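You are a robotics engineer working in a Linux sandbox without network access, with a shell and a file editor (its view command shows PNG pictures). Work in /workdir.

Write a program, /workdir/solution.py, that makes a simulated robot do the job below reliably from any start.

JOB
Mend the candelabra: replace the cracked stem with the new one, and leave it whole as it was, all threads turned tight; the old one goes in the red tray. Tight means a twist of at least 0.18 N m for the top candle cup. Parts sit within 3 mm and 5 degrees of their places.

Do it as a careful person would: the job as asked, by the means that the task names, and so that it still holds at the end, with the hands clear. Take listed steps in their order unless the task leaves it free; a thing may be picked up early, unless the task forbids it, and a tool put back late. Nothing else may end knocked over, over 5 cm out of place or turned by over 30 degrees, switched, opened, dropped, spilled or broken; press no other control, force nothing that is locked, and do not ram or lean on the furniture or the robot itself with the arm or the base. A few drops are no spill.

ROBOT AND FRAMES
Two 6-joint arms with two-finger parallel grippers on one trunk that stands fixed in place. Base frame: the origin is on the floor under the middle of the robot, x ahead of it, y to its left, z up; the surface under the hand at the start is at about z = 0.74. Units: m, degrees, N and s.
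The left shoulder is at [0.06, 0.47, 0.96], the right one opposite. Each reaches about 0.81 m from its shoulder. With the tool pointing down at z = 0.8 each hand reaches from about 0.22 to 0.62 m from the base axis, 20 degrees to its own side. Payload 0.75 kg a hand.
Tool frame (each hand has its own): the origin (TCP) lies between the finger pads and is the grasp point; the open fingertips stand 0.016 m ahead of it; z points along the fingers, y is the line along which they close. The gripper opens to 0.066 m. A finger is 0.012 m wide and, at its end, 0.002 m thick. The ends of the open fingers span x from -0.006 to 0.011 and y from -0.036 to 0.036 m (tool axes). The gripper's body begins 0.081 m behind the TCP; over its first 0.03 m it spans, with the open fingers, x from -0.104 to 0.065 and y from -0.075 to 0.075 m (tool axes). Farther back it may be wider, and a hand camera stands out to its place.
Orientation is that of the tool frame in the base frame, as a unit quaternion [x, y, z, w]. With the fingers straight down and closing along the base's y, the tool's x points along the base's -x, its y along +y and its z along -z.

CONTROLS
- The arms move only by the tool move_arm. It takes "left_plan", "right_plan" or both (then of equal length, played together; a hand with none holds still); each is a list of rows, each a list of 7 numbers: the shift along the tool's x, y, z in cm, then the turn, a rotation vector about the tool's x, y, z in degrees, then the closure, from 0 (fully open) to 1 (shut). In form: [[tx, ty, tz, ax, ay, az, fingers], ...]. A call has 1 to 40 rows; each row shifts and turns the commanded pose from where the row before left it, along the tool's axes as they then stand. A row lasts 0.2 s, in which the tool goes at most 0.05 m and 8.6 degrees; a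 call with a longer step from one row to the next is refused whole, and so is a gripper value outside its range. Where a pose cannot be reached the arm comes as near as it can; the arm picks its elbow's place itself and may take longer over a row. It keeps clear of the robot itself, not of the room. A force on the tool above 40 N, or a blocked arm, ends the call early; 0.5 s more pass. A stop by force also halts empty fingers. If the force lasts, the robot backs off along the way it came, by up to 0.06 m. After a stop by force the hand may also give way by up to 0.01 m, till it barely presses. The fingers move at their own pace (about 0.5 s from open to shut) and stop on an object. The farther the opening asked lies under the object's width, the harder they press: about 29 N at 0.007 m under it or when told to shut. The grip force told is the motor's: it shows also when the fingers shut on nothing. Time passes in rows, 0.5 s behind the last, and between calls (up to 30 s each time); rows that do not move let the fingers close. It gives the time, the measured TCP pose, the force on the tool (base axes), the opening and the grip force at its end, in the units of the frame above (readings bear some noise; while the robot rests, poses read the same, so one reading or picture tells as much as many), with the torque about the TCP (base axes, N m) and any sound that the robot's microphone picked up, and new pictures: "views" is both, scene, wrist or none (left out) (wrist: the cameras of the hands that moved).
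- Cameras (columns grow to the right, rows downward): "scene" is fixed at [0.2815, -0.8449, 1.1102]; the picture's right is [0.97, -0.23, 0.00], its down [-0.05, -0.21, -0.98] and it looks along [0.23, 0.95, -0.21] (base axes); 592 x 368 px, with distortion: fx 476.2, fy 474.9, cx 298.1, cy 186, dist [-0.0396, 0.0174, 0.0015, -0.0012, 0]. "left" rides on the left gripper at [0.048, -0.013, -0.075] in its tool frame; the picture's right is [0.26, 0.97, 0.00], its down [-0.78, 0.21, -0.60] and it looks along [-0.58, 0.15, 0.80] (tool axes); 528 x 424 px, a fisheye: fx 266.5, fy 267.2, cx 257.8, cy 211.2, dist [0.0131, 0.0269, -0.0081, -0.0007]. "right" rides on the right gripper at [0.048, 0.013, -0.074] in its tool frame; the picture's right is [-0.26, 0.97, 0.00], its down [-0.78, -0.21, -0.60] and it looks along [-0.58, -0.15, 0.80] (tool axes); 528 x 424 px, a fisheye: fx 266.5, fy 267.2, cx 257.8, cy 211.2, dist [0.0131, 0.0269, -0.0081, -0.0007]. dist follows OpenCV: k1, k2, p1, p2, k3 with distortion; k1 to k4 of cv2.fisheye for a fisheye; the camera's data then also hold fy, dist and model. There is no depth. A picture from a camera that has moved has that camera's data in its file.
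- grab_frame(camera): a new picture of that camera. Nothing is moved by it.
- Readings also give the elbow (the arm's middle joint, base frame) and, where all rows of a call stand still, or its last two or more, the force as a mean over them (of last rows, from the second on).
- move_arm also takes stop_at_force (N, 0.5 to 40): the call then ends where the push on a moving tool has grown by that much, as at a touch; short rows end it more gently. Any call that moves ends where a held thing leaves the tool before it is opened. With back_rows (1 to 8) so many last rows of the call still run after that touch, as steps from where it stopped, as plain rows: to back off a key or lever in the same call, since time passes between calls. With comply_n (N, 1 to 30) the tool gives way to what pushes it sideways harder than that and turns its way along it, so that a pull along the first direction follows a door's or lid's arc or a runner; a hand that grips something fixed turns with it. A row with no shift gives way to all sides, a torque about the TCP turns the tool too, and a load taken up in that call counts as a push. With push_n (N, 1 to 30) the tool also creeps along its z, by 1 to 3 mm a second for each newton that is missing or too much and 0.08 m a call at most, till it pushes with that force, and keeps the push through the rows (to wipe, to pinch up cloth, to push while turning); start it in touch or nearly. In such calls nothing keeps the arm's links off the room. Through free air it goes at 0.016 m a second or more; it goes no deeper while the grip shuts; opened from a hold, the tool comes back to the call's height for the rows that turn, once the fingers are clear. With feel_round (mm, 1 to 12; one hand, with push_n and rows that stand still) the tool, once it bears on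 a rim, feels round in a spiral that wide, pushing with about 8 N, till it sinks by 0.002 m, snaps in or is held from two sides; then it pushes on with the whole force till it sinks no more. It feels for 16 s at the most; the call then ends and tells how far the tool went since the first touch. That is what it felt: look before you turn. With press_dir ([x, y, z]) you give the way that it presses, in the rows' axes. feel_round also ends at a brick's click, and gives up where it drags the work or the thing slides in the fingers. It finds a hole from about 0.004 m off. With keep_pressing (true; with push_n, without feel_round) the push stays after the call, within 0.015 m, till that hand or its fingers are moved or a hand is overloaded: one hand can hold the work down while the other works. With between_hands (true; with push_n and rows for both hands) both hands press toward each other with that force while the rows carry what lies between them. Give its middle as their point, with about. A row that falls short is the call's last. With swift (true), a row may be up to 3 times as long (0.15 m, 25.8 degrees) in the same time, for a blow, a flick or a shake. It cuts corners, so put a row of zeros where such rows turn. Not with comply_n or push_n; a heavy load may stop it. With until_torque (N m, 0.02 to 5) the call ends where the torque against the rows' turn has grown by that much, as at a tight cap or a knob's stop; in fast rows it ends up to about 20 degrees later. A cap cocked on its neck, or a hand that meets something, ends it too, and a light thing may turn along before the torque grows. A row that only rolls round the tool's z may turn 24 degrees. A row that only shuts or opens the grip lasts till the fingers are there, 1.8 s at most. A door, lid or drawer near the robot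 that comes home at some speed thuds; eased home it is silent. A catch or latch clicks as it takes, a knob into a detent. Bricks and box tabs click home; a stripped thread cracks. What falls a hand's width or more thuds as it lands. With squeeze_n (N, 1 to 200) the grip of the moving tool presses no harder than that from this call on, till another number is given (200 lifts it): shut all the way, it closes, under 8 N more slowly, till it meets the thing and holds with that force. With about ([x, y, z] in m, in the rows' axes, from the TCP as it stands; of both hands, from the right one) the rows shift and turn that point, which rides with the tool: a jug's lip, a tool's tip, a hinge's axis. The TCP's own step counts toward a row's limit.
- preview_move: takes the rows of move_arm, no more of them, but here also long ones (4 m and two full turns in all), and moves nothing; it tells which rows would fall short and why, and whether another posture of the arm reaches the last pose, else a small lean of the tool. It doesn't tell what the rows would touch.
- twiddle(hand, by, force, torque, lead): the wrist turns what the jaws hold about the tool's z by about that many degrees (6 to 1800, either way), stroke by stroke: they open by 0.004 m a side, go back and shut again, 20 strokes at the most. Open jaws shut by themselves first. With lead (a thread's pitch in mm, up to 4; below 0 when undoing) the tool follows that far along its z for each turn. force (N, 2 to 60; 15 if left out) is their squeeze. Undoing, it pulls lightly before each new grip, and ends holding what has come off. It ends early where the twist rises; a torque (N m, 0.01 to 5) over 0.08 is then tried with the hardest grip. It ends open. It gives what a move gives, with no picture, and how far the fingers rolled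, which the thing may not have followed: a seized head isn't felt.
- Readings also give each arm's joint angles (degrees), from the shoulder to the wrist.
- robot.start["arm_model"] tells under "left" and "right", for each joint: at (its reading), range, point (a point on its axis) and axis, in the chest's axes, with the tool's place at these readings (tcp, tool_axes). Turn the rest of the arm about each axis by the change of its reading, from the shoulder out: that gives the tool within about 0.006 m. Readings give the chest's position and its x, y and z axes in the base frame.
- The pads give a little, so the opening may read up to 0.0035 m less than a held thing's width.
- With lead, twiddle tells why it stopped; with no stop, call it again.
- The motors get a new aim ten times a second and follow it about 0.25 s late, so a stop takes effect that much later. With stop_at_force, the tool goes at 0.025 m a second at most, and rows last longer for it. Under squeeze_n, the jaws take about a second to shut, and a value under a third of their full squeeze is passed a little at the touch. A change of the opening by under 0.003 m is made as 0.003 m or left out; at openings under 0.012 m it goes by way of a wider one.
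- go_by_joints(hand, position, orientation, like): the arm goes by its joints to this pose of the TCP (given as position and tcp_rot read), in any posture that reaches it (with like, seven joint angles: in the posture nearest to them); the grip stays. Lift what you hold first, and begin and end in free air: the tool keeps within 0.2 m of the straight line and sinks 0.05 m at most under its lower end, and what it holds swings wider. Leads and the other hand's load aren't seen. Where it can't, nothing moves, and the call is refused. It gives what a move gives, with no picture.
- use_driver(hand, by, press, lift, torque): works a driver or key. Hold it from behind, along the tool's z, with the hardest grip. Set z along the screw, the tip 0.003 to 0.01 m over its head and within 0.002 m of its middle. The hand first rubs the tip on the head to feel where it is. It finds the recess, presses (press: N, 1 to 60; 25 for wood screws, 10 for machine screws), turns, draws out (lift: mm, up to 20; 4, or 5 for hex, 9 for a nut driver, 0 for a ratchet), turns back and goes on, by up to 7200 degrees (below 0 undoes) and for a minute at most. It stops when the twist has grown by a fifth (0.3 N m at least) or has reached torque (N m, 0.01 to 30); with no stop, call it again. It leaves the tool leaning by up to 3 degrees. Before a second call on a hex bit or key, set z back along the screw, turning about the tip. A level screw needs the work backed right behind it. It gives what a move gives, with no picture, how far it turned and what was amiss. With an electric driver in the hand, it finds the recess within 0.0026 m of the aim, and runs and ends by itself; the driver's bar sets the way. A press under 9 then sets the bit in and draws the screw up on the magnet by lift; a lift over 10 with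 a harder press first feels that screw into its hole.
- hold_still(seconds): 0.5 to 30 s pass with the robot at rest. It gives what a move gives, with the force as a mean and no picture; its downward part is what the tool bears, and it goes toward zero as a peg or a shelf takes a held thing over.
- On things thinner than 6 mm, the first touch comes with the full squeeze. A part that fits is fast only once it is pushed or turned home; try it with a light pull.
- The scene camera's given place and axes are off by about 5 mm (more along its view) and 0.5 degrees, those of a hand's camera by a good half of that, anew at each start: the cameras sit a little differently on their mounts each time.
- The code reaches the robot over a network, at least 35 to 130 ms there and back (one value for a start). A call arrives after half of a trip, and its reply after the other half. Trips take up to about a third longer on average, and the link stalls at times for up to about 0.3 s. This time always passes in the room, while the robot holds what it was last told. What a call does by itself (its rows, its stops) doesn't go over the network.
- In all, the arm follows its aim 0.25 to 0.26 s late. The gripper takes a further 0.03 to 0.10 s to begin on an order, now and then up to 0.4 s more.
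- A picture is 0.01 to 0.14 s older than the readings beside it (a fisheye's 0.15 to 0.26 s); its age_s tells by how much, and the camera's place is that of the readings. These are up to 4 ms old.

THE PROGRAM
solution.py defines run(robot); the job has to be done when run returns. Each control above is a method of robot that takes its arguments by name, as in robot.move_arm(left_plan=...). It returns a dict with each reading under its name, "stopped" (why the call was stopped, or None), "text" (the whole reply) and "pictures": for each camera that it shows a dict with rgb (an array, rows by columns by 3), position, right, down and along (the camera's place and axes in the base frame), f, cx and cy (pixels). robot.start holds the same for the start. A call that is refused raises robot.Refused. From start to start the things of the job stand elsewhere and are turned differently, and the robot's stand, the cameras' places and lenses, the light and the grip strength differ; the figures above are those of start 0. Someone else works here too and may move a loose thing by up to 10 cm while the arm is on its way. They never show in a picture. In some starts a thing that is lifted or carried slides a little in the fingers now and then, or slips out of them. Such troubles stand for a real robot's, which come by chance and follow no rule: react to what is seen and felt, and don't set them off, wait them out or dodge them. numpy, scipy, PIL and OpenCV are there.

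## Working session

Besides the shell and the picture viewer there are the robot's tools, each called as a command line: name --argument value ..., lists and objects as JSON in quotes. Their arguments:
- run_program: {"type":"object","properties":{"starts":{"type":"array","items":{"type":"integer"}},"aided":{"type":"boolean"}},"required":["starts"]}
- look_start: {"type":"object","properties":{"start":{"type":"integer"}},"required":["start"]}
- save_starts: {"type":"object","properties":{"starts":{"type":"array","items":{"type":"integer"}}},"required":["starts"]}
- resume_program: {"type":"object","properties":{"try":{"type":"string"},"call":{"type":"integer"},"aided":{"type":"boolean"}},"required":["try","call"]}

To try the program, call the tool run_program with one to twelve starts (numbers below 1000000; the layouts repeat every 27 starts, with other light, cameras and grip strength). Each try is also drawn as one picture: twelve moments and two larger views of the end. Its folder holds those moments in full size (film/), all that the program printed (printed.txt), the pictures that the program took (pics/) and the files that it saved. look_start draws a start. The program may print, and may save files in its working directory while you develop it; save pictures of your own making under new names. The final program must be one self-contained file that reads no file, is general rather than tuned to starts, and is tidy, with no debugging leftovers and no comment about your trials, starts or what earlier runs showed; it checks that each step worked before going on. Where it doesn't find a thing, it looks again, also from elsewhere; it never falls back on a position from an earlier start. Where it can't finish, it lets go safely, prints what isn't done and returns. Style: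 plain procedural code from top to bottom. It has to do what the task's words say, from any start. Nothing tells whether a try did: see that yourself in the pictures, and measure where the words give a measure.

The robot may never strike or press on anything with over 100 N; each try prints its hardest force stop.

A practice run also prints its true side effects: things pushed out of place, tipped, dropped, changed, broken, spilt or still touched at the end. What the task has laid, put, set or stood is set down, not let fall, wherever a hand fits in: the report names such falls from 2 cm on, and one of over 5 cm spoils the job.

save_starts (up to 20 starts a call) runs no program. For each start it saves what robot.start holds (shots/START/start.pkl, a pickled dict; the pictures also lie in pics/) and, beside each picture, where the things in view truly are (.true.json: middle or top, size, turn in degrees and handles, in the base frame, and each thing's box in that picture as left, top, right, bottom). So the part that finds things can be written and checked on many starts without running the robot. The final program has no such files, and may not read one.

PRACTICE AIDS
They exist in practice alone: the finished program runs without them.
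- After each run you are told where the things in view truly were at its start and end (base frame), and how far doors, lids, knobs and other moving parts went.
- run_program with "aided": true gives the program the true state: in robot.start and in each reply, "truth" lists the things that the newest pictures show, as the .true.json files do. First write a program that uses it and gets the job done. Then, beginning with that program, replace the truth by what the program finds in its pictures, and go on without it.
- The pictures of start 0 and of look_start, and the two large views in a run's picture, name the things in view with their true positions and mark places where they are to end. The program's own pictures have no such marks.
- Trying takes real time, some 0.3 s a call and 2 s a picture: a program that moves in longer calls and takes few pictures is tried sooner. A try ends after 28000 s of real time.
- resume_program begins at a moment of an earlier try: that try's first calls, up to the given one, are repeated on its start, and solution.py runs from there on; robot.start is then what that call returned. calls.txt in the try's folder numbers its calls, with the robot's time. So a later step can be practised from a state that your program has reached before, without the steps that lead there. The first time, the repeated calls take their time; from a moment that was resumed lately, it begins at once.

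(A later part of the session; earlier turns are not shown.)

```bash
cd /workdir && cat src/a_arm.py src/b_vision.py
```

```text
from types import SimpleNamespace as Record

import cv2
import numpy as np
from scipy.optimize import least_squares
from scipy.spatial import ConvexHull
from scipy.spatial.transform import Rotation


class GiveUp(Exception):
    """The job cannot be finished."""


class Setback(Exception):
    """A step went wrong and may be tried again."""


class FellShort(Setback):
    """An arm could not take a pose on its way."""


# ---------------------------------------------------------------- geometry

UP = np.array([0.0, 0.0, 1.0])
FLAT = np.array([1.0, 1.0, 0.0])
UPRIGHT = np.eye(3)
MM = 0.001
DEG = np.pi / 180


def norm(v):
    return np.linalg.norm(v, axis=-1)


def unit(v):
    return v / (norm(v)[..., None] + 1e-12)


def rot_x(a):
    return np.array([[1, 0, 0], [0, np.cos(a), -np.sin(a)], [0, np.sin(a), np.cos(a)]])


def rot_y(a):
    return np.array([[np.cos(a), 0, np.sin(a)], [0, 1, 0], [-np.sin(a), 0, np.cos(a)]])


def rot_z(a):
    return np.array([[np.cos(a), -np.sin(a), 0], [np.sin(a), np.cos(a), 0], [0, 0, 1]])


def turned(vector):
    return Rotation.from_rotvec(vector).as_matrix()


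def turn_of(rot):
    return Rotation.from_matrix(rot).as_rotvec()


def heading(angle):
    return np.array([np.cos(angle), np.sin(angle), 0.0])


def bearing(v):
    return np.arctan2(v[1], v[0])


def wrapped(angle, period=2 * np.pi):
    return (angle + period / 2) % period - period / 2


def at_height(pos, z):
    return np.array([pos[0], pos[1], z])


# ---------------------------------------------------------------- kinematics

UPPER_ARM = np.array([0.0596, 0.0, 0.30])
FOREARM = 0.30
HAND = 0.1997
WRIST_NEAREST, WRIST_FARTHEST = 0.13, 0.584
JOINTS = [0, 1, 3, 4, 5, 6]
JOINT_SIGNS = {"left": np.array([-1, 1, 1, -1, 1, -1]), "right": np.ones(6)}


def chain(arm, q):
    """TCP pose at joint angles q, and a point on and the direction of each joint axis."""
    upper = rot_z(q[0]) @ rot_y(q[1])
    elbow = arm.shoulder + upper @ UPPER_ARM
    fore = upper @ rot_y(q[2] - np.pi / 2) @ rot_x(q[3])
    wrist = elbow + FOREARM * fore[:, 0]
    hand = fore @ rot_y(q[4]) @ rot_x(q[5])
    points = np.array([arm.shoulder, arm.shoulder, elbow, wrist, wrist, wrist])
    axes = np.array([UP, upper[:, 1], upper[:, 1], fore[:, 0], fore[:, 1], hand[:, 0]])
    return wrist + HAND * hand[:, 0], hand @ rot_y(np.pi / 2), points, axes


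def joints_near(arm, pos, rot, seed, damping=0.008, rounds=3):
    """Joint angles near the seed for a TCP pose, by damped least squares."""
    q = seed.copy()
    weight = np.array([1, 1, 1, 0.12, 0.12, 0.12])
    for _ in range(rounds):
        tcp, axes_now, points, axes = chain(arm, q)
        slope = np.hstack([np.cross(axes, tcp - points), axes]) * weight
        miss = np.r_[pos - tcp, turn_of(rot @ axes_now.T)] * weight
        q += np.linalg.solve(slope @ slope.T + damping ** 2 * np.eye(6), slope @ miss + damping ** 2 * (seed - q))
    return q


def joints_for(arm, pos, rot):
    """Elbow-up joint angles for a TCP pose."""
    wrist = pos - HAND * rot[:, 2] - arm.shoulder
    span, upper, bend = norm(wrist), norm(UPPER_ARM), np.arctan2(UPPER_ARM[0], UPPER_ARM[2])
    at_shoulder = np.arccos(np.clip((upper ** 2 + span ** 2 - FOREARM ** 2) / (2 * upper * span), -1, 1))
    at_elbow = np.arccos(np.clip((upper ** 2 + FOREARM ** 2 - span ** 2) / (2 * upper * FOREARM), -1, 1))
    shoulder = np.pi / 2 - bend - np.arcsin(wrist[2] / span) - at_shoulder
    elbow = np.pi + bend - at_elbow
    rest = (rot_z(bearing(wrist)) @ rot_y(shoulder + elbow - np.pi / 2)).T @ rot @ rot_y(-np.pi / 2)
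    usual = 0.4 * arm.posture[3]
    twist = usual + wrapped(np.arctan2(rest[1, 0], -rest[2, 0]) - usual, np.pi)
    rest = rot_x(twist).T @ rest
    return np.array([bearing(wrist), shoulder, elbow, twist,
                     np.arctan2(-rest[2, 0], rest[0, 0]), np.arctan2(-rest[1, 2], rest[1, 1])])


def facing(arm, pos, pitch, roll=0.0):
    """Tool axes that point away from the shoulder and pitch below level."""
    return rot_z(bearing(pos - arm.shoulder)) @ rot_y(np.pi / 2 + pitch) @ rot_z(roll)


def pose_for(arm, place, rot, point=np.zeros(3)):
    """The TCP pose that puts a point of the tool frame at a place, leaning the tool if the reach demands it."""
    outward = unit((place - arm.shoulder) * FLAT)
    for lean in np.arange(0, 45, 0.2) * DEG * np.sign((place - arm.shoulder) @ outward - 0.45):
        leant = turned(lean * np.cross(outward, UP)) @ rot
        wrist = place - leant @ (point + HAND * UP) - arm.shoulder
        if wrist @ outward >= WRIST_NEAREST and norm(wrist) <= WRIST_FARTHEST:
            return place - leant @ point, leant
    raise GiveUp("a place is out of the %s arm's reach" % arm.name)


# ---------------------------------------------------------------- moving

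OPENING = 0.066
SAG = 1.55 * DEG  # of a joint, for each metre of lever
STIFFNESS = np.array([43, 265, 227, 78, 37, 10.4])  # of the joints, in N m for each radian


def read_pose(reply, name):
    return np.array(reply[name + "_position"]), Rotation.from_quat(reply[name + "_tcp_rot"]).as_matrix()


def new_arm(robot, name):
    """What is known of one arm; the joint offsets and the camera's mount are calibrated later."""
    start, picture = robot.start, robot.start["pictures"][name]
    pos, rot = read_pose(start, name)
    camera = Rotation.from_matrix(np.column_stack([picture[k] for k in ("right", "down", "along")])).as_matrix()
    arm = Record(robot=robot, name=name, offset=np.zeros(6), closure=0.0, held=None,
                 shoulder=np.add(start["arm_model"][name]["point"][1], start["chest position"]),
                 eye=rot.T @ (picture["position"] - pos), eye_rot=rot.T @ camera)
    take_readings(arm, start)
    reset_aim(arm, stopped=False)
    return arm


def take_readings(arm, reply):
    """Update the joint readings and the corrected TCP pose of an arm."""
    coarse = np.array(reply[arm.name + "_joint angles"])[JOINTS] * JOINT_SIGNS[arm.name] * DEG
    arm.q = joints_near(arm, *read_pose(reply, arm.name), coarse, damping=0.15, rounds=1)
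    arm.pos, arm.rot = chain(arm, arm.q + arm.offset)[:2]
    arm.gap = reply[arm.name + "_finger_gap"]
    arm.force = np.array(reply.get(arm.name + "_mean force", reply[arm.name + "_force"]))
    arm.torque = np.array(reply[arm.name + "_torque"])


def reset_aim(arm, stopped):
    """Work out the joints' aims from their readings: the same after a stop, else higher by the arm's sag."""
    arm.posture, arm.trim = arm.q + arm.offset, np.zeros((2, 6))
    arm.aim = arm.q if stopped else arm.q + friction_lead(arm, arm.posture, np.zeros(6))


def rows_between(arm, before, aim):
    """Rows of move_arm that take the commanded pose from one set of joint aims to the next."""
    (pos, rot), (new_pos, new_rot) = chain(arm, before)[:2], chain(arm, aim)[:2]
    shift, turn = 100 * rot.T @ (new_pos - pos), turn_of(rot.T @ new_rot) / DEG
    only_rolls = np.array_equal(before[:5], aim[:5])
    if norm(shift) > 4.9 or norm(turn) > (23.5 if only_rolls else 8.5):
        return rows_between(arm, before, (before + aim) / 2) + rows_between(arm, (before + aim) / 2, aim)
    return [np.r_[shift, turn, arm.closure].round(5).tolist()]


def send(arm, aims, **options):
    """Play joint aims with move_arm, and make sure that the arm got through with what it holds.

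    Returns whether a torque limit among the options ended the move.
    """
    rows = [row for before, aim in zip([arm.aim, *aims], aims) for row in rows_between(arm, before, aim)]
    for first in range(0, len(rows), 40):
        reply = arm.robot.move_arm(**{arm.name + "_plan": rows[first:first + 40]}, **options)
        arm.aim = aims[-1]
        take_readings(arm, reply)
        stop, short = reply["stopped"] or "", "out of reach" in reply["text"]
        if stop or short:
            reset_aim(arm, stop)
            break
    if arm.held and (arm.gap < 0.6 * arm.held.width or "left the tool" in stop):
        lost, arm.held = arm.held, None
        raise Setback("the %s slipped out" % lost.name)
    if short:
        raise FellShort("the %s arm fell short" % arm.name)
    if stop and "torque" not in stop:
        raise Setback("the %s arm was %s" % (arm.name, stop))
    return bool(stop)


def friction_lead(arm, q, way):
    """How far each joint's aim must be ahead to move it the given way (+1, -1, or 0 to rest)."""
    tcp, _, points, axes = chain(arm, q)
    elbow, wrist, tip = (np.array([points[2], points[3], tcp]) - arm.shoulder) @ heading(q[0])
    lever = 0.75 * wrist + 0.25 * tip
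    band = np.array([0.14, 1.7 * lever + 0.5 * elbow, 0.24 + 0.9 * (lever - elbow), 0.08, 0.05 + 1.7 * abs(tip - wrist), 0.1]) * DEG
    sag = np.cross(axes, tcp - points) @ UP * SAG
    return sag + way * band + (1 + way) / 2 * arm.trim[0] + (1 - way) / 2 * arm.trim[1]


def follow(arm, path, learn=True):
    """Follow true joint angles from path[0] on, leading each joint by its friction, then let the joints rest."""
    aims, way = [], np.zeros(6)
    moves = np.ptp(path, axis=0) > 0.04 * DEG
    for before, q in zip(path, path[1:]):
        way = np.sign(q - before) * moves
        aims.append(q - arm.offset + friction_lead(arm, q, way))
    aims += [aims[-1], path[-1] - arm.offset + friction_lead(arm, path[-1], 0 * way)]
    if min(path[0][4], path[-1][4]) < 10 * DEG and max(path[0][4], path[-1][4]) > -10 * DEG and len(path) > 3:
        aims += aims[-1:] * 4  # the hand sways for a while after the wrist has passed through straight
    arm.posture = path[-1]
    send(arm, aims)
    if learn:
        miss = np.clip(path[-1] - posture_now(arm), -0.6 * DEG, 0.6 * DEG)
        arm.trim = np.clip(arm.trim + miss * moves * (0.35 + 0.25 * np.array([way, -way])), -1.5 * DEG, 1.5 * DEG)


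def posture_now(arm):
    return joints_near(arm, arm.pos, arm.rot, arm.posture)


def glide(arm, pos, rot, step=0.035, learn=True, tries=3):
    """Move the TCP to a pose, at most step far in each row."""
    first = posture_now(arm)
    start, start_rot = arm.pos, chain(arm, arm.posture)[1]
    sweep = wrapped(bearing(pos - arm.shoulder) - bearing(start - arm.shoulder))
    turn = norm(turn_of(rot @ start_rot.T))
    last = joints_for(arm, pos, rot)
    if turn < 5 * DEG and max(abs(first[4]), abs(last[4])) < 45 * DEG and abs(first[3]) < 25 * DEG:
        last = joints_near(arm, pos, rot, np.r_[last[:3], first[3], last[4], first[5]])
    count = int(max(norm(pos - start) / step, turn / (6 * DEG), abs(last - first).max() / (7 * DEG))) + 1
    path = [first]
    for part in np.arange(1, count + 1) / count:
        seed = first + part * (last - first)
        between = (1 - part) * (start - arm.shoulder) + part * rot_z(-sweep) @ (pos - arm.shoulder)
        axes = rot_z(part * sweep) @ start_rot
        axes = turned(part * turn_of(rot @ (rot_z(sweep) @ start_rot).T)) @ axes if turn < 5 * DEG else chain(arm, seed)[1]
        path.append(joints_near(arm, arm.shoulder + rot_z(part * sweep) @ between, axes, seed))
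    try:
        follow(arm, path, learn)
    except FellShort:
        if tries > 1:
            glide(arm, pos, rot, step, learn, tries - 1)
        elif norm(pos - arm.pos) > 25 * MM:
            raise


def nudge(arm, shift, learn=True):
    """Shift the TCP a little with the three big joints alone."""
    first = posture_now(arm)
    tcp, _, points, axes = chain(arm, first)
    slope = np.cross(axes, tcp - points)[:3]
    change = np.linalg.solve(slope @ slope.T + 1e-4 * np.eye(3), slope @ shift)
    first[3:] = arm.posture[3:]
    follow(arm, [first, first + np.r_[change, 0, 0, 0]], learn)


def settle(arm, pos, within, height_within=2 * MM, tries=5):
    """Nudge the TCP until it reads close enough to pos."""
    for _ in range(tries):
        miss = pos - arm.pos
        if norm(miss * FLAT) < within and abs(miss[2]) < height_within:
            return
        nudge(arm, miss)


def give(arm, force):
    """How far the joints' aims must be shifted for the hand to pull straight up with a force."""
    tcp, _, points, axes = chain(arm, arm.posture)
    return force * (np.cross(axes, tcp - points) @ UP) / STIFFNESS


def set_gap(arm, gap, squeeze=200):
    arm.closure = float(np.clip(1 - gap / OPENING, 0, 1))
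    send(arm, [arm.aim], squeeze_n=squeeze)


# ---------------------------------------------------------------- shapes (in mm, as unions of convex pieces)

def solid(points, colour):
    points = np.array(points, float) * MM
    return Record(points=points, planes=np.unique(ConvexHull(points).equations.round(5), axis=0), colour=colour,
                  thickness=np.ptp(points, axis=0).min())


def lathed(profile, colour, sides=36, x=0.0):
    """A solid of revolution from (radius, height) pairs."""
    angles = np.arange(sides) * 2 * np.pi / sides
    return solid([(x + r * np.cos(a), r * np.sin(a), z) for r, z in profile for a in angles], colour)


def tube(a, b, radius):
    """A brass tube between two (x, z) points."""
    ball = [radius * rot_z(i * np.pi / 4) @ rot_y(j * np.pi / 4) @ UP for i in range(8) for j in range(5)]
    return solid([point + (x, 0, z) for x, z in (a, b) for point in ball], "brass")


def branch(side):
    """One arm of the arm piece with its saucer and candle cup."""
    bends = [(side * x, z) for x, z in [(13, 12.4), (35.5, 12.5), (50.6, 4.5), (68.8, 4.5), (73.7, 10), (76, 19)]]
    profiles = [[(20.7, 21.2), (21, 23.3)], [(14.2, 23.3), (14.2, 44)], [(14.2, 44), (15.5, 47.7)]]
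    return [lathed(profile, "brass", 24, 76 * side) for profile in profiles] + [tube(a, b, 4) for a, b in zip(bends, bends[1:])]


def placed(shape, pos, rot=UPRIGHT):
    """A shape moved to a pose."""
    result = []
    for piece in shape:
        normals = piece.planes[:, :3] @ rot.T
        result.append(Record(points=piece.points @ rot.T + pos, colour=piece.colour, thickness=piece.thickness,
                             planes=np.column_stack([normals, piece.planes[:, 3] - normals @ pos])))
    return result


TABLE = 0.74
ROD_HEIGHT = 185 * MM
FOOT = [lathed([(57.6, 0), (58, 1.4), (58, 3.5), (57.6, 6), (44, 12), (22, 19)], "brass", 48),
        lathed([(14.4, 22), (16.3, 25), (16.1, 28)], "brass")]
ROD = [lathed([(3.7, 28), (3.7, 171)], "steel", 24), lathed([(4, 171), (4, 183), (2.6, 185)], "steel", 24)]
STEM = [lathed([(11.6, 0), (22.1, 12), (24.8, 18), (26.1, 25), (26.1, 40), (24.5, 47), (21.9, 52), (11.3, 65)], "blue")]
COLLAR = [lathed([(15.6, 0), (17.7, 1.5), (17.7, 12.5), (15.8, 14)], "brass")]
ARMS = [lathed([(12.9, 0), (14.9, 2), (14.9, 22), (12.9, 24)], "brass")] + branch(1) + branch(-1)
BALL = [lathed([(10.2, 0), (16.2, 4.5), (19.2, 10), (19.9, 16), (19, 22), (15.6, 27.5), (9.8, 32)], "white")]
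PAN = [lathed([(25.8, 0), (27.8, 1.2), (27.8, 10.8), (25.8, 12)], "brass", 12)]
CUP = [lathed([(10.6, 0), (12.1, 1.2), (12.1, 12)], "brass"),
       lathed([(12.1, 12), (14.1, 14), (14.1, 33)], "brass"),
       lathed([(14.1, 33), (15.3, 36)], "brass")]
TRAY = [solid([(x + r * np.cos(a), y + r * np.sin(a), z) for x in (-48, 48) for y in (-48, 48)
< truncated lines 353-407 >
...cture["f"], picture["fy"])
    angle = bent = norm(flat) + 1e-12
    for _ in range(8):
        angle = bent / fisheye_gain(picture, angle)
    return np.concatenate([flat * (np.sin(angle) / bent)[..., None], np.cos(angle)[..., None]], axis=-1)


def in_picture(view, pixels):
    rows, columns = view.smooth.shape[:2]
    centred = norm(pixels - (view.picture["cx"], view.picture["cy"])) < 1.08 * view.picture["f"]
    return centred & (pixels > 4).all(-1) & (pixels < (columns - 5, rows - 5)).all(-1)


def sample(image, pixels):
    """Image values at a 2-D array of pixels."""
    return cv2.remap(image, pixels.astype(np.float32), None, cv2.INTER_LINEAR, borderMode=cv2.BORDER_REPLICATE)


def tints(view):
    """Log ratios red to green and green to blue of each pixel."""
    logs = np.log(cv2.GaussianBlur(view.smooth, (0, 0), 0.8) + 6)
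    return logs[..., :2] - logs[..., 1:]


def colour_map(view, colour):
    """How well each pixel fits a colour, from 0 to 1, judged against the table's tint."""
    if colour not in view.maps:
        def above(value, edge, width):
            return np.clip(0.5 + (value - edge) / width, 0, 1)
        red, yellow = np.moveaxis(tints(view) - view.arm.table_tint, -1, 0)
        light = view.smooth.max(axis=2)
        if colour == "brass":
            fit = above(yellow, 0.3, 0.3) * above(-red, -0.55, 0.2)
        elif colour == "blue":
            fit = above(-yellow, 0.55, 0.25)
        elif colour == "red":
            fit = above(red, 0.45, 0.2) * above(-yellow, -0.1, 0.2)
        elif colour == "wood":
            fit = above(-abs(red), -0.1, 0.06) * above(-abs(yellow - 0.03), -0.15, 0.08) * above(light, 70, 20)
        elif colour == "dark":
            fit = above(-light, -70, 30)
        else:
            fit = above(-red - yellow, 0.12, 0.12) * above(yellow, -0.55, 0.2) * above(light, 45, 30)
        view.maps[colour] = fit.astype(np.float32)
    return view.maps[colour]


def edge_map(view):
    """Edge direction of each pixel as a doubled-angle vector, near length 1 on a clear edge."""
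    if "edges" not in view.maps:
        gx, gy = (cv2.Sobel(view.opponent, cv2.CV_32F, *order, scale=1 / 8) for order in ((1, 0), (0, 1)))
        xx, yy, xy = (cv2.GaussianBlur((a * b).sum(axis=2), (0, 0), 0.9) for a, b in ((gx, gx), (gy, gy), (gx, gy)))
        view.maps["edges"] = np.dstack([xx - yy, 2 * xy]) / (xx + yy + 12)[..., None]
    return view.maps["edges"]


# ---------------------------------------------------------------- fitting shapes to pictures

def meeting(eye, points, piece, margin):
    """Where the rays through some points enter a convex piece, in multiples of the points' distance; infinite if they miss it."""
    middle, result = piece.points.mean(axis=0), np.full(len(points), np.inf)
    near = norm(np.cross(unit(points - eye), middle - eye)) < norm(piece.points - middle).max() + margin
    rate = (points[near] - eye) @ piece.planes[:, :3].T + 1e-15
    crossing = -(piece.planes[:, :3] @ eye + piece.planes[:, 3] - margin) / rate
    enters, leaves = np.where(rate < 0, crossing, 0).max(axis=1), np.where(rate > 0, crossing, np.inf).min(axis=1)
    result[near] = np.where(enters < leaves, enters, np.inf)
    return result


def outline(view, shape, blockers=(), spacing=2.5):
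    """Visible silhouette of a placed shape among other pieces.

    Gives points, their pixels, outward normals, the colours a step inward, and whether the same colour lies behind.
    """
    points, tangents, owner = [], [], []
    for index, piece in enumerate(shape):
        rays = piece.points - view.pos
        ahead = unit(rays.mean(axis=0))
        right = unit(np.cross(view.rot[:, 1], ahead))
        flat = rays @ np.column_stack([right, np.cross(ahead, right)]) / np.maximum(rays @ ahead, MM)[:, None]
        loop = cv2.convexHull((1000 * flat).astype(np.float32), returnPoints=False).ravel()
        loop = np.r_[loop, loop[0]]
        length = np.r_[0, np.cumsum(norm(np.diff(unit(rays[loop]), axis=0)))] * view.picture["f"]
        part, side = np.modf(np.interp(np.arange(spacing / 2, length[-1], spacing), length, np.arange(len(loop))))
        a, b = piece.points[loop[side.astype(int)]], piece.points[loop[side.astype(int) + 1]]
        points.append(a + (b - a) * part[:, None])
        tangents.append(unit(b - a))
        owner.append(np.full(len(a), index))
    points, tangents, owner = map(np.concatenate, (points, tangents, owner))
    pixels = project(view, points)
    normals = unit(project(view, points + 1e-5 * tangents) - pixels)[:, ::-1] * (1, -1)
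    widths = np.array([piece.thickness for piece in shape])[owner] * view.picture["f"] / norm(points - view.pos)
    seen = in_picture(view, pixels) & (norm(points - view.pos) > 52 * MM)
    colours, backed = np.array([piece.colour for piece in shape])[owner], np.zeros(len(points), bool)
    for index, piece in enumerate([*shape, *blockers, *view.fingers]):
        depth = np.where(owner == index, np.inf, meeting(view.pos, points, piece, 0.4 * MM if index < len(shape) else MM))
        seen &= depth >= 1
        backed |= (depth < np.inf) & (colours == piece.colour)
    inward = -normals * np.maximum(2.5, 0.12 * widths)[:, None]
    return Record(points=points[seen], pixels=pixels[seen], normals=normals[seen], colours=colours[seen],
                  inward=inward[seen], backed=backed[seen])


def match_scores(view, line, shifts):
    """How well an outline fits the picture's edges and colours at each of some shifts."""
    if len(line.points) < 12:
        return np.zeros(len(shifts))
    pixels = project(view, line.points + shifts[:, None])
    nx, ny = line.normals.T
    edge = (sample(edge_map(view), pixels) * np.column_stack([nx * nx - ny * ny, 2 * nx * ny])).sum(axis=2)
    inside = np.zeros_like(edge)
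    for colour in set(line.colours):
        own = line.colours == colour
        inside[:, own] = sample(colour_map(view, colour), pixels[:, own] + line.inward[own])
    bare = (line.colours == "brass") & ~line.backed
    inside *= 1 - bare * sample(colour_map(view, "brass"), pixels + 3 * line.normals)
    return ((np.maximum(edge, -0.2) * (0.3 + 0.5 * inside) + 0.2 * inside) * in_picture(view, pixels)).mean(axis=1)


def score_at(view, shape, pos, rot, blockers=()):
    return match_scores(view, outline(view, placed(shape, pos, rot), blockers), np.zeros((1, 3)))[0]


def edge_offsets(view, line, reach):
    """For each outline point, the distance in pixels along its normal to the best edge, and that edge's weight."""
    steps = np.arange(-reach - 1, reach + 1.01, 0.5)
    across = line.pixels[:, None] + line.normals[:, None] * steps[:, None]
    along = (line.normals[:, ::-1] * (1, -1))[:, None]
    profile = sum(sample(view.opponent, across + k * along) for k in (-1.2, 0, 1.2)) / 3
    slope = norm(profile[:, 2:] - profile[:, :-2])
    before, here, after = slope[:, :-2], slope[:, 1:-1], slope[:, 2:]
    peak = (here >= before) & (here > after)
    best = np.arange(len(peak)), (peak * np.sqrt(here) / (1 + (steps[2:-2] / reach) ** 2)).argmax(axis=1)
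    between = (after - before)[best] / np.maximum((2 * here - before - after)[best], 1e-6)
    return steps[2:-2][best[1]] + 0.25 * np.clip(between, -1, 1), peak[best] * np.clip((here[best] - 1.5) / 4, 0, 1)


def refine(view, shape, pos, rot, slack, blockers):
    """Pull a shape's pose onto the edges in a view; slack holds its expected error in shift and turn."""
    moved, support = np.zeros(6), 0.0
    prior = 1 / np.square(slack)
    for reach in (4, 3, 2, 2, 2):
        line = outline(view, placed(shape, pos, rot), blockers)
        if len(line.points) < 12:
            return Record(pos=pos, rot=rot, score=0.0, support=0.0, count=0)
        offset, weight = edge_offsets(view, line, reach)
        slope = ((project(view, line.points + 1e-5 * np.eye(3)[:, None]) - line.pixels) * line.normals).sum(2).T / 1e-5
        slope = np.hstack([slope, np.cross(line.points - pos, slope)])
        support = np.mean(weight * (abs(offset) < 1))
        weight = weight / (1 + (offset / (0.4 * reach)) ** 2) ** 2
        change = np.linalg.solve(np.diag(prior) + slope.T @ (slope * weight[:, None]), slope.T @ (offset * weight) - prior * moved)
        moved += change
        pos, rot = pos + change[:3], turned(change[3:]) @ rot
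    score = (score_at(view, shape, pos, rot, blockers) + support) / 2
    return Record(pos=pos, rot=rot, score=score, support=support, count=len(line.points))


def best_shift(view, shape, pos, rot, span, rise, blockers):
    """The shift of a shape, within span sideways and rise in height, at which it fits the view best."""
    line = outline(view, placed(shape, pos, rot), blockers, spacing=4)
    if len(line.points) < 12:
        return 0.0, pos
    middle = line.points.mean(axis=0)
    distance, ahead = norm(middle - view.pos), unit(middle - view.pos)
    across = unit(np.cross(ahead, UP))
    pitch = 1.8 * distance / view.picture["f"]
    deep = 0.7 * pitch * distance / norm(np.cross(line.points - middle, ahead)).max()
    extent = np.hypot(span, rise)
    ticks = [size * np.arange(-int(extent / size), int(extent / size) + 1) for size in (pitch, pitch, min(deep, 2 * rise))]
    shifts = np.stack(np.meshgrid(*ticks), axis=-1).reshape(-1, 3) @ np.array([across, np.cross(across, ahead), ahead])
    shifts = shifts[(norm(shifts * FLAT) <= span) & (abs(shifts[:, 2]) <= rise)]
    scores = np.concatenate([match_scores(view, line, shifts[k:k + 2000]) for k in range(0, len(shifts), 2000)])
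    return scores.max(), pos + shifts[scores.argmax()]


def locate(view, shape, pos, rots=(UPRIGHT,), span=8 * MM, rise=3 * MM, lean=0.3 * DEG, blockers=()):
    """Find a shape near a pose; rots lists the orientations to try."""
    def best_of(pos, rots, span, rise):
        return max([(*best_shift(view, shape, pos, rot, span, rise, blockers), rot) for rot in rots], key=lambda trial: trial[0])[1:]
    pos, rot = best_of(pos, rots, span, rise)
    if len(rots) > 1:
        pos, rot = best_of(pos, [rot_z(angle * DEG) @ rot for angle in range(-3, 4)], 4 * MM, 3 * MM)
    return refine(view, shape, pos, rot, [span, span, rise, lean, lean, 5 * DEG], blockers)


# ---------------------------------------------------------------- calibration

def calibrate_mount(arm, views):
    """Find where the camera sits on the hand from the outline of the fingers."""
    steady = as_view(arm, dict(views[0].picture, rgb=np.max([view.smooth for view in views], axis=0)))
    steady.pos, steady.rot, steady.fingers = arm.eye, arm.eye_rot, []
    fingers = fingers_at(np.zeros(3), UPRIGHT, views[0].gap)
    ends, roots = fingers[::2], placed(fingers[1::2], 4 * MM * UP)
    _, shift = best_shift(steady, ends, np.zeros(3), UPRIGHT, 12 * MM, 10 * MM, roots)
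    fit = refine(steady, ends, shift, UPRIGHT, [3 * MM] * 3 + [0.25 * DEG] * 3, placed(roots, shift))
    if fit.support < 0.6:
        raise Setback("the %s camera does not show its fingers" % arm.name)
    arm.eye, arm.eye_rot = fit.rot.T @ (arm.eye - fit.pos), fit.rot.T @ arm.eye_rot


def features(view):
    """Rays and descriptors of the distinct spots of the room in a view."""
    dark = cv2.morphologyEx((view.smooth.max(axis=2) < 65).astype(np.uint8), cv2.MORPH_OPEN, np.ones((5, 5)))
    grey = np.clip(view.smooth.mean(axis=2), 0, 255).astype(np.uint8)
    spots, marks = cv2.SIFT_create(900, contrastThreshold=0.015).detectAndCompute(grey, 1 - cv2.dilate(dark, np.ones((13, 13))))
    if len(spots) < 2:
        return np.zeros((2, 3)), np.zeros((2, 128))
    rays = camera_rays(view.picture, np.array([spot.pt for spot in spots]) - 0.25)
    return rays, np.sqrt(marks / marks.sum(axis=1, keepdims=True))


def shared_rays(one, other):
    """Rays of the spots that two views both show."""
    distance = 2 - 2 * one[1] @ other[1].T
    order = np.argsort(distance, axis=1)
    index, first, second = np.arange(len(distance)), order[:, 0], order[:, 1]
    clear = (distance[index, first] < 0.6 * distance[index, second]) & (distance.argmin(axis=0)[first] == index)
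    a, b = one[0][clear], other[0][first[clear]]
    if len(a) < 15:
        return a[:0], b[:0]
    _, agree = cv2.findEssentialMat(a[:, :2] / a[:, 2:], b[:, :2] / b[:, 2:], np.eye(3), cv2.RANSAC, 0.999, 0.005)
    agree = np.zeros(len(a), bool) if agree is None or agree.sum() < 14 else agree.ravel() > 0
    return a[agree], b[agree]


def calibrate_joints(arms, views, sightings=()):
    """Find the joint offsets at which rays to the same spots meet and all sightings of one upright thing agree.

    A sighting is (view, shape, fit). Returns the share of rays that meet, and the thing's place.
    """
    for view in views:
        if "spots" not in view.maps:
            view.maps["spots"] = features(view)
    pairs = [(i, j, *shared_rays(views[i].maps["spots"], views[j].maps["spots"])) for i in range(len(views)) for j in range(i)]
    one, other = (np.concatenate([np.full(len(pair[2]), pair[k]) for pair in pairs]) for k in (0, 1))
    rays_one, rays_other = (np.concatenate([pair[k] for pair in pairs]) for k in (2, 3))
    traces = []
    for view, shape, fit in sightings:
        line = outline(view, placed(shape, fit.pos, fit.rot), spacing=4)
        traces.append((view, (line.points - fit.pos) @ fit.rot @ rot_z(-bearing(fit.rot[:, 0])), line))

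    def camera(view, x):
        first = 0 if view.arm is arms[0] else 6
        pos, rot = chain(view.arm, view.q + x[first:first + 6] * DEG)[:2]
        return Record(picture=view.picture, pos=pos + rot @ view.arm.eye, rot=rot @ view.arm.eye_rot)

    def misses(x):
        cameras = [camera(view, x) for view in views]
        eyes, axes = np.array([c.pos for c in cameras]), np.array([c.rot for c in cameras])
        base = unit(eyes[one] - eyes[other])
        a, b = np.einsum("nij,nj->ni", axes[one], rays_one), np.einsum("nij,nj->ni", axes[other], rays_other)
        gap = (np.cross(a, b) * base).sum(axis=1) / np.hypot(norm(np.cross(a, base)), norm(np.cross(b, base)))
        off_line = [((project(camera(view, x), points + x[12:] * MM) - line.pixels) * line.normals).sum(axis=1) / 2
                    for view, points, line in traces]
        return np.concatenate([gap * views[0].picture["f"], *off_line])

    def costs(x, scale):
        miss = misses(x)
        return np.r_[np.sign(miss) * np.sqrt(np.log1p((miss / scale) ** 2)), x[:12] / 3, (x[14] - TABLE / MM) / 0.5]

    place = np.median([fit.pos for _, _, fit in sightings], axis=0) if sightings else TABLE * UP
    x = np.r_[arms[0].offset / DEG, arms[1].offset / DEG, place / MM]
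    for scale in (8, 2, 0.7):
        x = least_squares(costs, x, args=(scale,), ftol=1e-4).x
    for arm, offset in zip(arms, x[:12].reshape(2, 6) * DEG):
        arm.posture, arm.offset = arm.posture + offset - arm.offset, offset
        arm.pos, arm.rot = chain(arm, arm.q + offset)[:2]
    for view in views:
        place_camera(view)
    return np.sum(abs(misses(x)[:len(one)]) < 1) / max(len(one), 200), x[12:] * MM
```

```bash
cd /workdir && sed -n 48,112p src/b_vision.py
```

```text
CUP = [lathed([(10.6, 0), (12.1, 1.2), (12.1, 12)], "brass"),
       lathed([(12.1, 12), (14.1, 14), (14.1, 33)], "brass"),
       lathed([(14.1, 33), (15.3, 36)], "brass")]
TRAY = [solid([(x + r * np.cos(a), y + r * np.sin(a), z) for x in (-48, 48) for y in (-48, 48)
               for r, z in ((10, 0), (12, 24)) for a in np.arange(16) * np.pi / 8], "red")]
FINGER_END = np.array([(-1.2, 0, 16), (5.8, 0.1, 16.4), (-1, 2, 16), (8.9, 0.3, 16.7),
                       (-26.1, 6.8, -54), (17.1, 3.2, -32), (18.7, 21.3, -32), (-12, 22, -54)])
FINGER_ROOT = np.array([(17, 3, -32), (19, 22, -32), (30, 4, -46), (30, 36, -46), (30, 4, -62), (30, 36, -62),
                        (-26, 7, -54), (-26, 30, -62)])
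FINGERS = {side: [solid(points * (1, side, 1), "dark") for points in (FINGER_END, FINGER_ROOT)] for side in (1, -1)}


# ---------------------------------------------------------------- pictures

def look(arm):
    """A picture of the arm's camera with what is needed to measure in it."""
    picture = arm.robot.grab_frame(camera=arm.name)["pictures"][arm.name]
    return as_view(arm, picture)


def as_view(arm, picture):
    rgb = picture["rgb"].astype(np.float32)
    rgb *= 150 / max(np.percentile(rgb[::4, ::4, 1], 75), 10)
    smooth = cv2.GaussianBlur(rgb, (0, 0), 0.6)
    opponent = smooth @ np.array([[1, 1, 1], [1.5, -1.5, 0], [1.2, 1.2, -2.4]], np.float32).T / 3
    view = Record(arm=arm, q=arm.q.copy(), gap=arm.gap, picture=picture, smooth=smooth, opponent=opponent, maps={})
    place_camera(view)
    return view


def place_camera(view):
    """Work out where the camera and the fingers were, by the arm's present calibration."""
    arm = view.arm
    view.tcp, view.tool = chain(arm, view.q + arm.offset)[:2]
    view.pos, view.rot = view.tcp + view.tool @ arm.eye, view.tool @ arm.eye_rot
    view.fingers = fingers_at(view.tcp, view.tool, view.gap)


def fingers_at(pos, rot, gap):
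    return [piece for side in (1, -1) for piece in placed(FINGERS[side], pos + side * gap / 2 * rot[:, 1], rot)]


def fisheye_gain(picture, angle):
    k, square = picture["dist"], angle * angle
    return 1 + square * (k[0] + square * (k[1] + square * (k[2] + square * k[3])))


def project(view, points):
    """Pixels of points in the base frame."""
    picture, local = view.picture, (points - view.pos) @ view.rot
    off_axis = np.hypot(local[..., 0], local[..., 1]) + 1e-12
    angle = np.minimum(np.arctan2(off_axis, local[..., 2]), 1.6)
    scale = angle * fisheye_gain(picture, angle) / off_axis
    return local[..., :2] * scale[..., None] * (picture["f"], picture["fy"]) + (picture["cx"], picture["cy"])


def camera_rays(picture, pixels):
    """Unit rays of pixels in the camera's own axes."""
    flat = (pixels - (picture["cx"], picture["cy"])) / (picture["f"], picture["fy"])
    angle = bent = norm(flat) + 1e-12
    for _ in range(8):
        angle = bent / fisheye_gain(picture, angle)
    return np.concatenate([flat * (np.sin(angle) / bent)[..., None], np.cos(angle)[..., None]], axis=-1)
```

```bash
cd /workdir && cat src/c_survey.py
```

```text
# ---------------------------------------------------------------- finding things on the table

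CELL = 5 * MM
GRID = np.stack(np.meshgrid(np.arange(0.05, 0.8, CELL), np.arange(-0.5, 0.7, CELL), [TABLE], indexing="ij"), -1)[:, :, 0]
ANYWHERE = np.ones(GRID.shape[:2], bool)
GOOD_FIT, SURE_FIT = 0.5, 0.58


def colour_votes(views, colour, points):
    """For each view: how well the points fit a colour, and how surely the view shows them."""
    pixels = [project(view, points) for view in views]
    shown = [in_picture(v, p) * (1 - sample(colour_map(v, "dark"), p)) for v, p in zip(views, pixels)]
    return np.array([sample(colour_map(v, colour), p) for v, p in zip(views, pixels)]), np.array(shown)


def colour_share(views, colour, height):
    """For each cell of the table: the share of the views that show a colour at a height above it."""
    fit, shown = colour_votes(views, colour, GRID + height * UP)
    return (fit * shown).sum(axis=0) / (shown.sum(axis=0) + 0.3)


def likely_places(views, shape, allowed, count=5):
    """Places on the table where the colours of the shape's core stand out from their surroundings."""
    core = [piece for piece in shape if np.ptp(piece.points[:, 1]) > 20 * MM > norm(piece.points.mean(axis=0) * FLAT)]
    match = np.zeros(GRID.shape[:2])
    for piece in core:
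        share, size = colour_share(views, piece.colour, piece.points[:, 2].mean()), np.ptp(piece.points[:, 1]) / CELL
        match += cv2.GaussianBlur(share, (0, 0), 0.25 * size) - cv2.GaussianBlur(share, (0, 0), 0.7 * size)
    places = []
    while len(places) < count and (match * allowed).max() > 0.04 * len(core):
        places.append(GRID.reshape(-1, 3)[(match * allowed).argmax()])
        allowed = allowed & (norm(GRID - places[-1]) > 0.03)
    return places


def seen_near(views, shape, place, rots, blockers):
    """The pose of a shape near a place, and its mean score, in the views that show most of it there."""
    views = sorted(views, key=lambda view: -len(outline(view, placed(shape, place), blockers, 4).points))[:3]
    fits = [locate(view, shape, place, rots, 22 * MM, 8 * MM, blockers=blockers) for view in views]
    scores, counts = np.array([(fit.score, fit.count) for fit in fits]).T
    return Record(pos=np.average([fit.pos for fit in fits], axis=0, weights=(scores ** 4 * counts) ** 2 + 1e-12),
                  rot=fits[scores.argmax()].rot, score=scores.sum() / max(np.count_nonzero(counts), 1.4))


def away_from(places, distance):
    """The cells of the table that are farther than a distance from all of some places."""
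    return np.all([norm((GRID - place) * FLAT) > distance for place in places], axis=0)


def clear_room(views):
    """Distance of each cell from anything but bare table: for things to stand on, and for the hand to pass over."""
    fit, shown = colour_votes(views, "wood", GRID)
    bare = cv2.medianBlur((((fit * shown) > 0.6).sum(axis=0) >= 2).astype(np.uint8), 3)
    passable = bare.copy()
    passable[:np.argmax(bare.mean(axis=1) > 0.5 * bare.mean(axis=1).max()) + 3] = 1
    return [cv2.distanceTransform(mask, cv2.DIST_L2, 5) * CELL for mask in (bare, passable)]


# ---------------------------------------------------------------- the first look round

# Radius from the shoulder, bearing, height and pitch of the hand.
LOOKOUTS = {"right": [(0.44, 66, 1.06, 76), (0.46, 52, 1.02, 46), (0.40, 28, 1.06, 66)],
            "left": [(0.36, -62, 1.06, 72), (0.40, -20, 1.06, 78), (0.36, -5, 1.04, 55), (0.34, -42, 1.02, 48)]}
COLUMN = FOOT + [piece for shape, seat in ((STEM, 28), (COLLAR, 93), (BALL, 131), (PAN, 163), (CUP, 175))
                 for piece in placed(shape, seat * MM * UP)]


def go_to_lookout(arm, radius, angle, height, pitch):
    pos = at_height(arm.shoulder + radius * heading(angle * DEG), height)
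    glide(arm, pos, facing(arm, pos, pitch * DEG))


def stand_back(arm):
    rise(arm)
    go_to_lookout(arm, *LOOKOUTS[arm.name][2])


def overview(job):
    """One view of the whole table."""
    rise(job.left)
    go_to_lookout(job.left, 0.27, -42, 1.08, 80)
    return look(job.left)


def look_round(arm, aside=0):
    """Views of the table from the arm's lookouts, moved outward and up by aside."""
    views = []
    for radius, angle, height, pitch in LOOKOUTS[arm.name]:
        go_to_lookout(arm, radius + aside, angle, height + aside, pitch)
        views.append(look(arm))
    return views


def learn_table_tint(arm, views):
    middle = GRID[50:110, 60:160]
    arm.table_tint = np.median(np.concatenate([sample(tints(view), project(view, middle))[in_picture(view, project(view, middle))]
                                               for view in views]), axis=0)


def close_ups(arm, foot):
    views = []
    for back, height, pitch in ((0.17, 0.93, 25), (0.09, 1.0, 62)):
        radius = min(norm((foot - arm.shoulder) * FLAT) - back, 0.53 + HAND * np.cos(pitch * DEG))
        go_to_lookout(arm, max(radius, 0.27), bearing(foot - arm.shoulder) / DEG, height if radius > 0.27 else 1.04, pitch)
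        views.append(look(arm))
    return views


def new_part(name, shape, seat, width, pitch, height, pad, period=0):
    """A part that sits seat mm up the rod and looks the same when turned by its period.

    It is gripped at a pitch, with the tool's point pad at a height on its axis.
    """
    return Record(name=name, shape=shape, seat=seat * MM, width=width * MM, pitch=pitch * DEG, height=height * MM,
                  pad=np.array(pad) * MM, period=period * DEG, pos=None, rot=UPRIGHT, faced=None,
                  mounted=True, astray=False)


def new_job(robot):
    job = Record(left=new_arm(robot, "left"), right=new_arm(robot, "right"), relay=None, strokes=0,
                 tray=Record(name="tray", shape=TRAY, period=90 * DEG, pos=None, rot=UPRIGHT),
                 old=new_part("cracked stem", STEM, 28, 51, 25, 33, (3, 0, 5)),
                 new=new_part("new stem", STEM, 28, 51, 25, 33, (3, 0, 5)),
                 collar=new_part("collar", COLLAR, 93, 35.4, 72, 6, (3, 0, 13)),
                 branches=new_part("arm piece", ARMS, 107, 29.6, 74, 11, (3, 0, 10), 180),
                 ball=new_part("ball", BALL, 131, 39.8, 72, 16, (3, 0, 6)),
                 pan=new_part("drip pan", PAN, 163, 54.5, 72, 6, (3, 0, 13), 30),
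                 cup=new_part("candle cup", CUP, 175, 28.5, 72, 18, (1.5, 0, 8)))
    job.parts = [job.old, job.new, job.collar, job.branches, job.ball, job.pan, job.cup]
    job.new.mounted = False
    return job


def search(job, views, thing, allowed, blockers=()):
    """Find a thing on the table in some views; where they don't show it, look round from elsewhere."""
    rots = [rot_z(angle) for angle in np.arange(0, thing.period, 5 * DEG)] or [UPRIGHT]
    for aside in (0.04, -0.02, None):
        fits = [seen_near(views, thing.shape, place, rots, blockers) for place in likely_places(views, thing.shape, allowed)]
        if any(fit.score > SURE_FIT for fit in fits):
            fit = max(fits, key=lambda trial: trial.score)
            return at_height(fit.pos, TABLE), rot_z(bearing(fit.rot[:, 0]))
        if aside is not None:
            views = look_round(job.left, aside) + look_round(job.right, aside)
    raise GiveUp("the %s is nowhere to be seen" % thing.name)


def survey(job):
    """Calibrate both arms and find the candelabra, the new stem, the tray and the free table."""
    arms, views = [job.left, job.right], []
    for arm in reversed(arms):
        own = [look(arm)] + look_round(arm)
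        learn_table_tint(arm, own)
        calibrate_mount(arm, own)
        views += own
    calibrate_joints(arms, views)
    job.foot = search(job, views, Record(name="candelabra", shape=COLUMN, period=0), ANYWHERE)[0]
    views += close_ups(job.right, job.foot)
    stand_back(job.right)
    views += close_ups(job.left, job.foot)
    for span in (25 * MM, 10 * MM):
        sightings = [(view, COLUMN, locate(view, COLUMN, job.foot, span=span, rise=span / 2, lean=2 * DEG)) for view in views]
        share, job.foot = calibrate_joints(arms, views, [s for s in sightings if s[2].score > GOOD_FIT])
    if share < 0.5:
        raise Setback("the arms' readings cannot be matched with their pictures")
    yaws = [rot_z(angle * DEG) for angle in range(0, 180, 3)]
    hub = job.foot + job.branches.seat * UP
    job.branches.rot = max(yaws, key=lambda rot: sum(score_at(view, ARMS, hub, rot) for view in views[-4:]))
    for thing in (job.new, job.tray):
        thing.pos, thing.rot = search(job, views, thing, away_from([job.foot], 0.07), placed(stack(job), job.foot))
    job.room, job.headroom = clear_room(views)


# ---------------------------------------------------------------- choosing where to set parts down

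# The hand seen from above, as discs: distance outward from the TCP, and radius.
STEEP_HAND = [(-0.08, 0.055), (-0.02, 0.085), (0.06, 0.045)]
LOW_HAND = [(-0.07, 0.08), (-0.12, 0.08), (-0.2, 0.055)]
DECK_EDGE = 0.19  # the arms stand on a deck that is higher than the table
SLANTED, STEEP, PLUMB = 45 * DEG, 72 * DEG, 90 * DEG


def hand_discs(arm, pos, hand):
    return [(pos + along * unit((pos - arm.shoulder) * FLAT), radius) for along, radius in hand]


def part_discs(part, pos, lengthwise):
    if part.shape is ARMS:
        return [(pos + along * lengthwise, 0.022) for along in (-0.076, -0.038, 0, 0.038, 0.076)]
    return [(pos, part.width / 2)]


def clearance(discs, others):
    return np.min([norm((a - b) * FLAT) - r - s for a, r in discs for b, s in others], axis=0)


def clearance_on(room, discs):
    return np.min([sample(room, ((pos - GRID[0, 0]) / CELL)[..., 1::-1]) - radius for pos, radius in discs], axis=0)


def best_place(job, margins):
    """The cell whose smallest margin is the widest; among ample ones, one near the candelabra."""
    margin = np.min(margins, axis=0)
    if margin.max() < -0.015:
        raise GiveUp("there is no room on the table")
    return GRID.reshape(-1, 3)[(np.minimum(margin, 0.025) - 0.02 * norm(GRID - job.foot)).argmax()]


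def loose_parts(job):
    return [part for part in job.parts if not part.mounted]


def standing_discs(job):
    return [disc for part in loose_parts(job) for disc in part_discs(part, part.pos, part.rot[:, 0])]


def tall_discs(job, part=None):
    """What the hand must keep clear of while it handles a part on the table."""
    tall = [(job.foot, 0.015)] + [(stem.pos, 0.015) for stem in loose_parts(job) if stem.shape is STEM and stem is not part]
    if part and part.seat > job.branches.seat:
        tall += part_discs(job.branches, job.foot, job.branches.rot[:, 0] if job.branches.mounted else heading(job.branches.faced))
    return tall


def at_relay(job, stem):
    return job.relay is not None and not stem.mounted and norm((stem.pos - job.relay) * FLAT) < 20 * MM


def plan_relay(job):
    """Choose the place where both hands can take a stem from the side."""
    left, right = job.left, job.right
    radius = norm((GRID - left.shoulder) * FLAT)
    off_deck = hand_discs(left, GRID, [(-0.175, 0)])[0][0][..., 0] - DECK_EDGE - 0.05
    low_hands = hand_discs(left, GRID, LOW_HAND) + hand_discs(right, GRID, LOW_HAND[:2])
    job.relay = best_place(job, [off_deck, radius - 0.38, 0.64 - radius, 0.71 - norm((GRID - right.shoulder) * FLAT),
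                                 job.room - 0.045, clearance_on(job.headroom, low_hands[:3]),
                                 clearance(low_hands + hand_discs(left, GRID, STEEP_HAND), tall_discs(job)),
                                 clearance(low_hands, standing_discs(job))])


def awkward(job, part):
    """Whether a part on the table is in the way, or cannot be gripped there as it has to be."""
    arm, outward = job.left, bearing(part.pos - job.left.shoulder)
    askew = part.shape is ARMS and abs(wrapped(outward - bearing(part.rot[:, 0]), np.pi)) > 12 * DEG
    in_the_way = clearance(part_discs(part, part.pos, part.rot[:, 0]), hand_discs(arm, job.foot, LOW_HAND[:2])) < -0.012
    hemmed_in = clearance(hand_discs(arm, part.pos, STEEP_HAND), tall_discs(job, part)) < -0.012
    return askew or hemmed_in or (in_the_way and not job.new.mounted and not at_relay(job, part))


def plan_places(job):
    """Choose a place on the table for each part that still has to come off the rod or stands awkwardly."""
    left, standing, kept_free = job.left, standing_discs(job), [(job.foot, 0.058)]
    radius, outward = norm((GRID - left.shoulder) * FLAT), unit((GRID - left.shoulder) * FLAT)
    if not job.new.mounted:
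        if not any(at_relay(job, part) for part in job.parts if part.shape is STEM):
            plan_relay(job)
        kept_free += (hand_discs(left, job.relay, LOW_HAND + [(0, 0.05)]) + hand_discs(job.right, job.relay, [(-0.08, 0.06)])
                      + hand_discs(left, job.foot, LOW_HAND[:2]))
    for part in loose_parts(job):
        part.place, part.astray = part.pos, awkward(job, part)
    for part in (job.branches, job.new, job.old, job.collar, job.cup, job.ball, job.pan):
        if part.astray or (part.mounted and job.old.mounted and part is not job.old):
            discs = part_discs(part, GRID, outward)
            part.place = best_place(job, [radius - 0.25, 0.57 + HAND * np.cos(PLUMB if part.astray else part.pitch) - radius,
                                          GRID[..., 0] - DECK_EDGE - 0.075, job.room - 0.045, clearance_on(job.room, discs) - 0.01,
                                          clearance(discs, kept_free), clearance(discs + [(GRID, 0.045)], standing),
                                          clearance(hand_discs(left, GRID, STEEP_HAND), tall_discs(job, part))])
            standing += part_discs(part, part.place, unit((part.place - left.shoulder) * FLAT))


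# ---------------------------------------------------------------- keeping track

def stack(job, without=None):
    """The shape of the foot with the parts that are on its rod now."""
    return FOOT + ROD + [piece for part in job.parts if part.mounted and part is not without
                         for piece in placed(part.shape, part.seat * UP, part.rot)]


def turns(part, twist):
    """Turns about a part's own axis, up to twist either way, that make it look different."""
    count = int(min(twist, part.period / 2) / (5 * DEG) + 0.01)
    return [rot_z(5 * DEG * k) for k in range(-count, count + 1)]


def surroundings(job, *without):
    """The placed shapes of the candelabra and of the parts on the table, but for some."""
    parts = [part for part in job.parts if all(part is not other for other in without)]
    return placed(FOOT + ROD, job.foot) + [piece for part in parts for piece in placed(
        part.shape, job.foot + part.seat * UP if part.mounted else part.pos, part.rot)]


def out_of_place(job, view, thing):
    """Whether a view shows the place of a thing on the table without it."""
    shape, blockers = placed(thing.shape, thing.pos, thing.rot), surroundings(job, thing)
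    framed = all(in_picture(view, project(view, piece.points)).all() for piece in shape)
    shown = len(outline(view, shape, blockers, 1).points)
    if not framed or shown < max(45, 0.7 * len(outline(Record(**dict(vars(view), fingers=[])), shape, (), 1).points)):
        return False
    return locate(view, thing.shape, thing.pos, [thing.rot], 12 * MM, 6 * MM, blockers=blockers).score < GOOD_FIT


def stem_in_tray(job, views):
    return np.sum(colour_share(views, "blue", 30 * MM)[~away_from([job.tray.pos], 0.05)] > 0.6) > 15


def find_again(job, views, thing, missing):
    """Find a thing that has been moved or dropped on the table."""
    others = [part for part in loose_parts(job) if all(part is not lost for lost in missing)]
    allowed = away_from([job.foot] + [job.tray.pos] * (thing is not job.tray), 0.065)
    allowed &= away_from([pos for part in others for pos, _ in part_discs(part, part.pos, part.rot[:, 0])], 0.035)
    thing.pos, thing.rot = search(job, views, thing, allowed, surroundings(job, *missing))


def find_foot(job, views, doubtful):
    shape = [piece for piece in stack(job, doubtful) if piece.colour != "steel"]
    fit = seen_near(views, shape, job.foot, [UPRIGHT], ())
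    job.foot = fit.pos if fit.score > GOOD_FIT else search(job, views, Record(name="candelabra", shape=shape, period=0), ANYWHERE)[0]


def take_stock(job, doubtful=None):
    """Check from above that all things are where they are believed to be; if not, find them and plan anew."""
    view = overview(job)
    missing = [thing for thing in [job.tray] + loose_parts(job) if thing is not doubtful and out_of_place(job, view, thing)]
    if not missing and all(part is not doubtful for part in job.parts):
        return
    views = [view] + look_round(job.left) + look_round(job.right)
    find_foot(job, views, doubtful)
    if doubtful is job.old and stem_in_tray(job, views):
        job.parts = [part for part in job.parts if part is not job.old]
    if any(part is doubtful for part in job.parts):
        views += close_ups(job.left, job.foot)
        rots = [doubtful.rot @ turn for turn in turns(doubtful, 90 * DEG)]
        fit = seen_near(views, doubtful.shape, job.foot + doubtful.seat * UP, rots, surroundings(job, doubtful))
        doubtful.mounted, doubtful.rot = fit.score > SURE_FIT, rot_z(bearing(fit.rot[:, 0]))
        missing += [doubtful] * (not doubtful.mounted)
    for index, thing in enumerate(missing):
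        find_again(job, views, thing, missing[index:])
    job.room, job.headroom = clear_room(views)
    plan_places(job)
```

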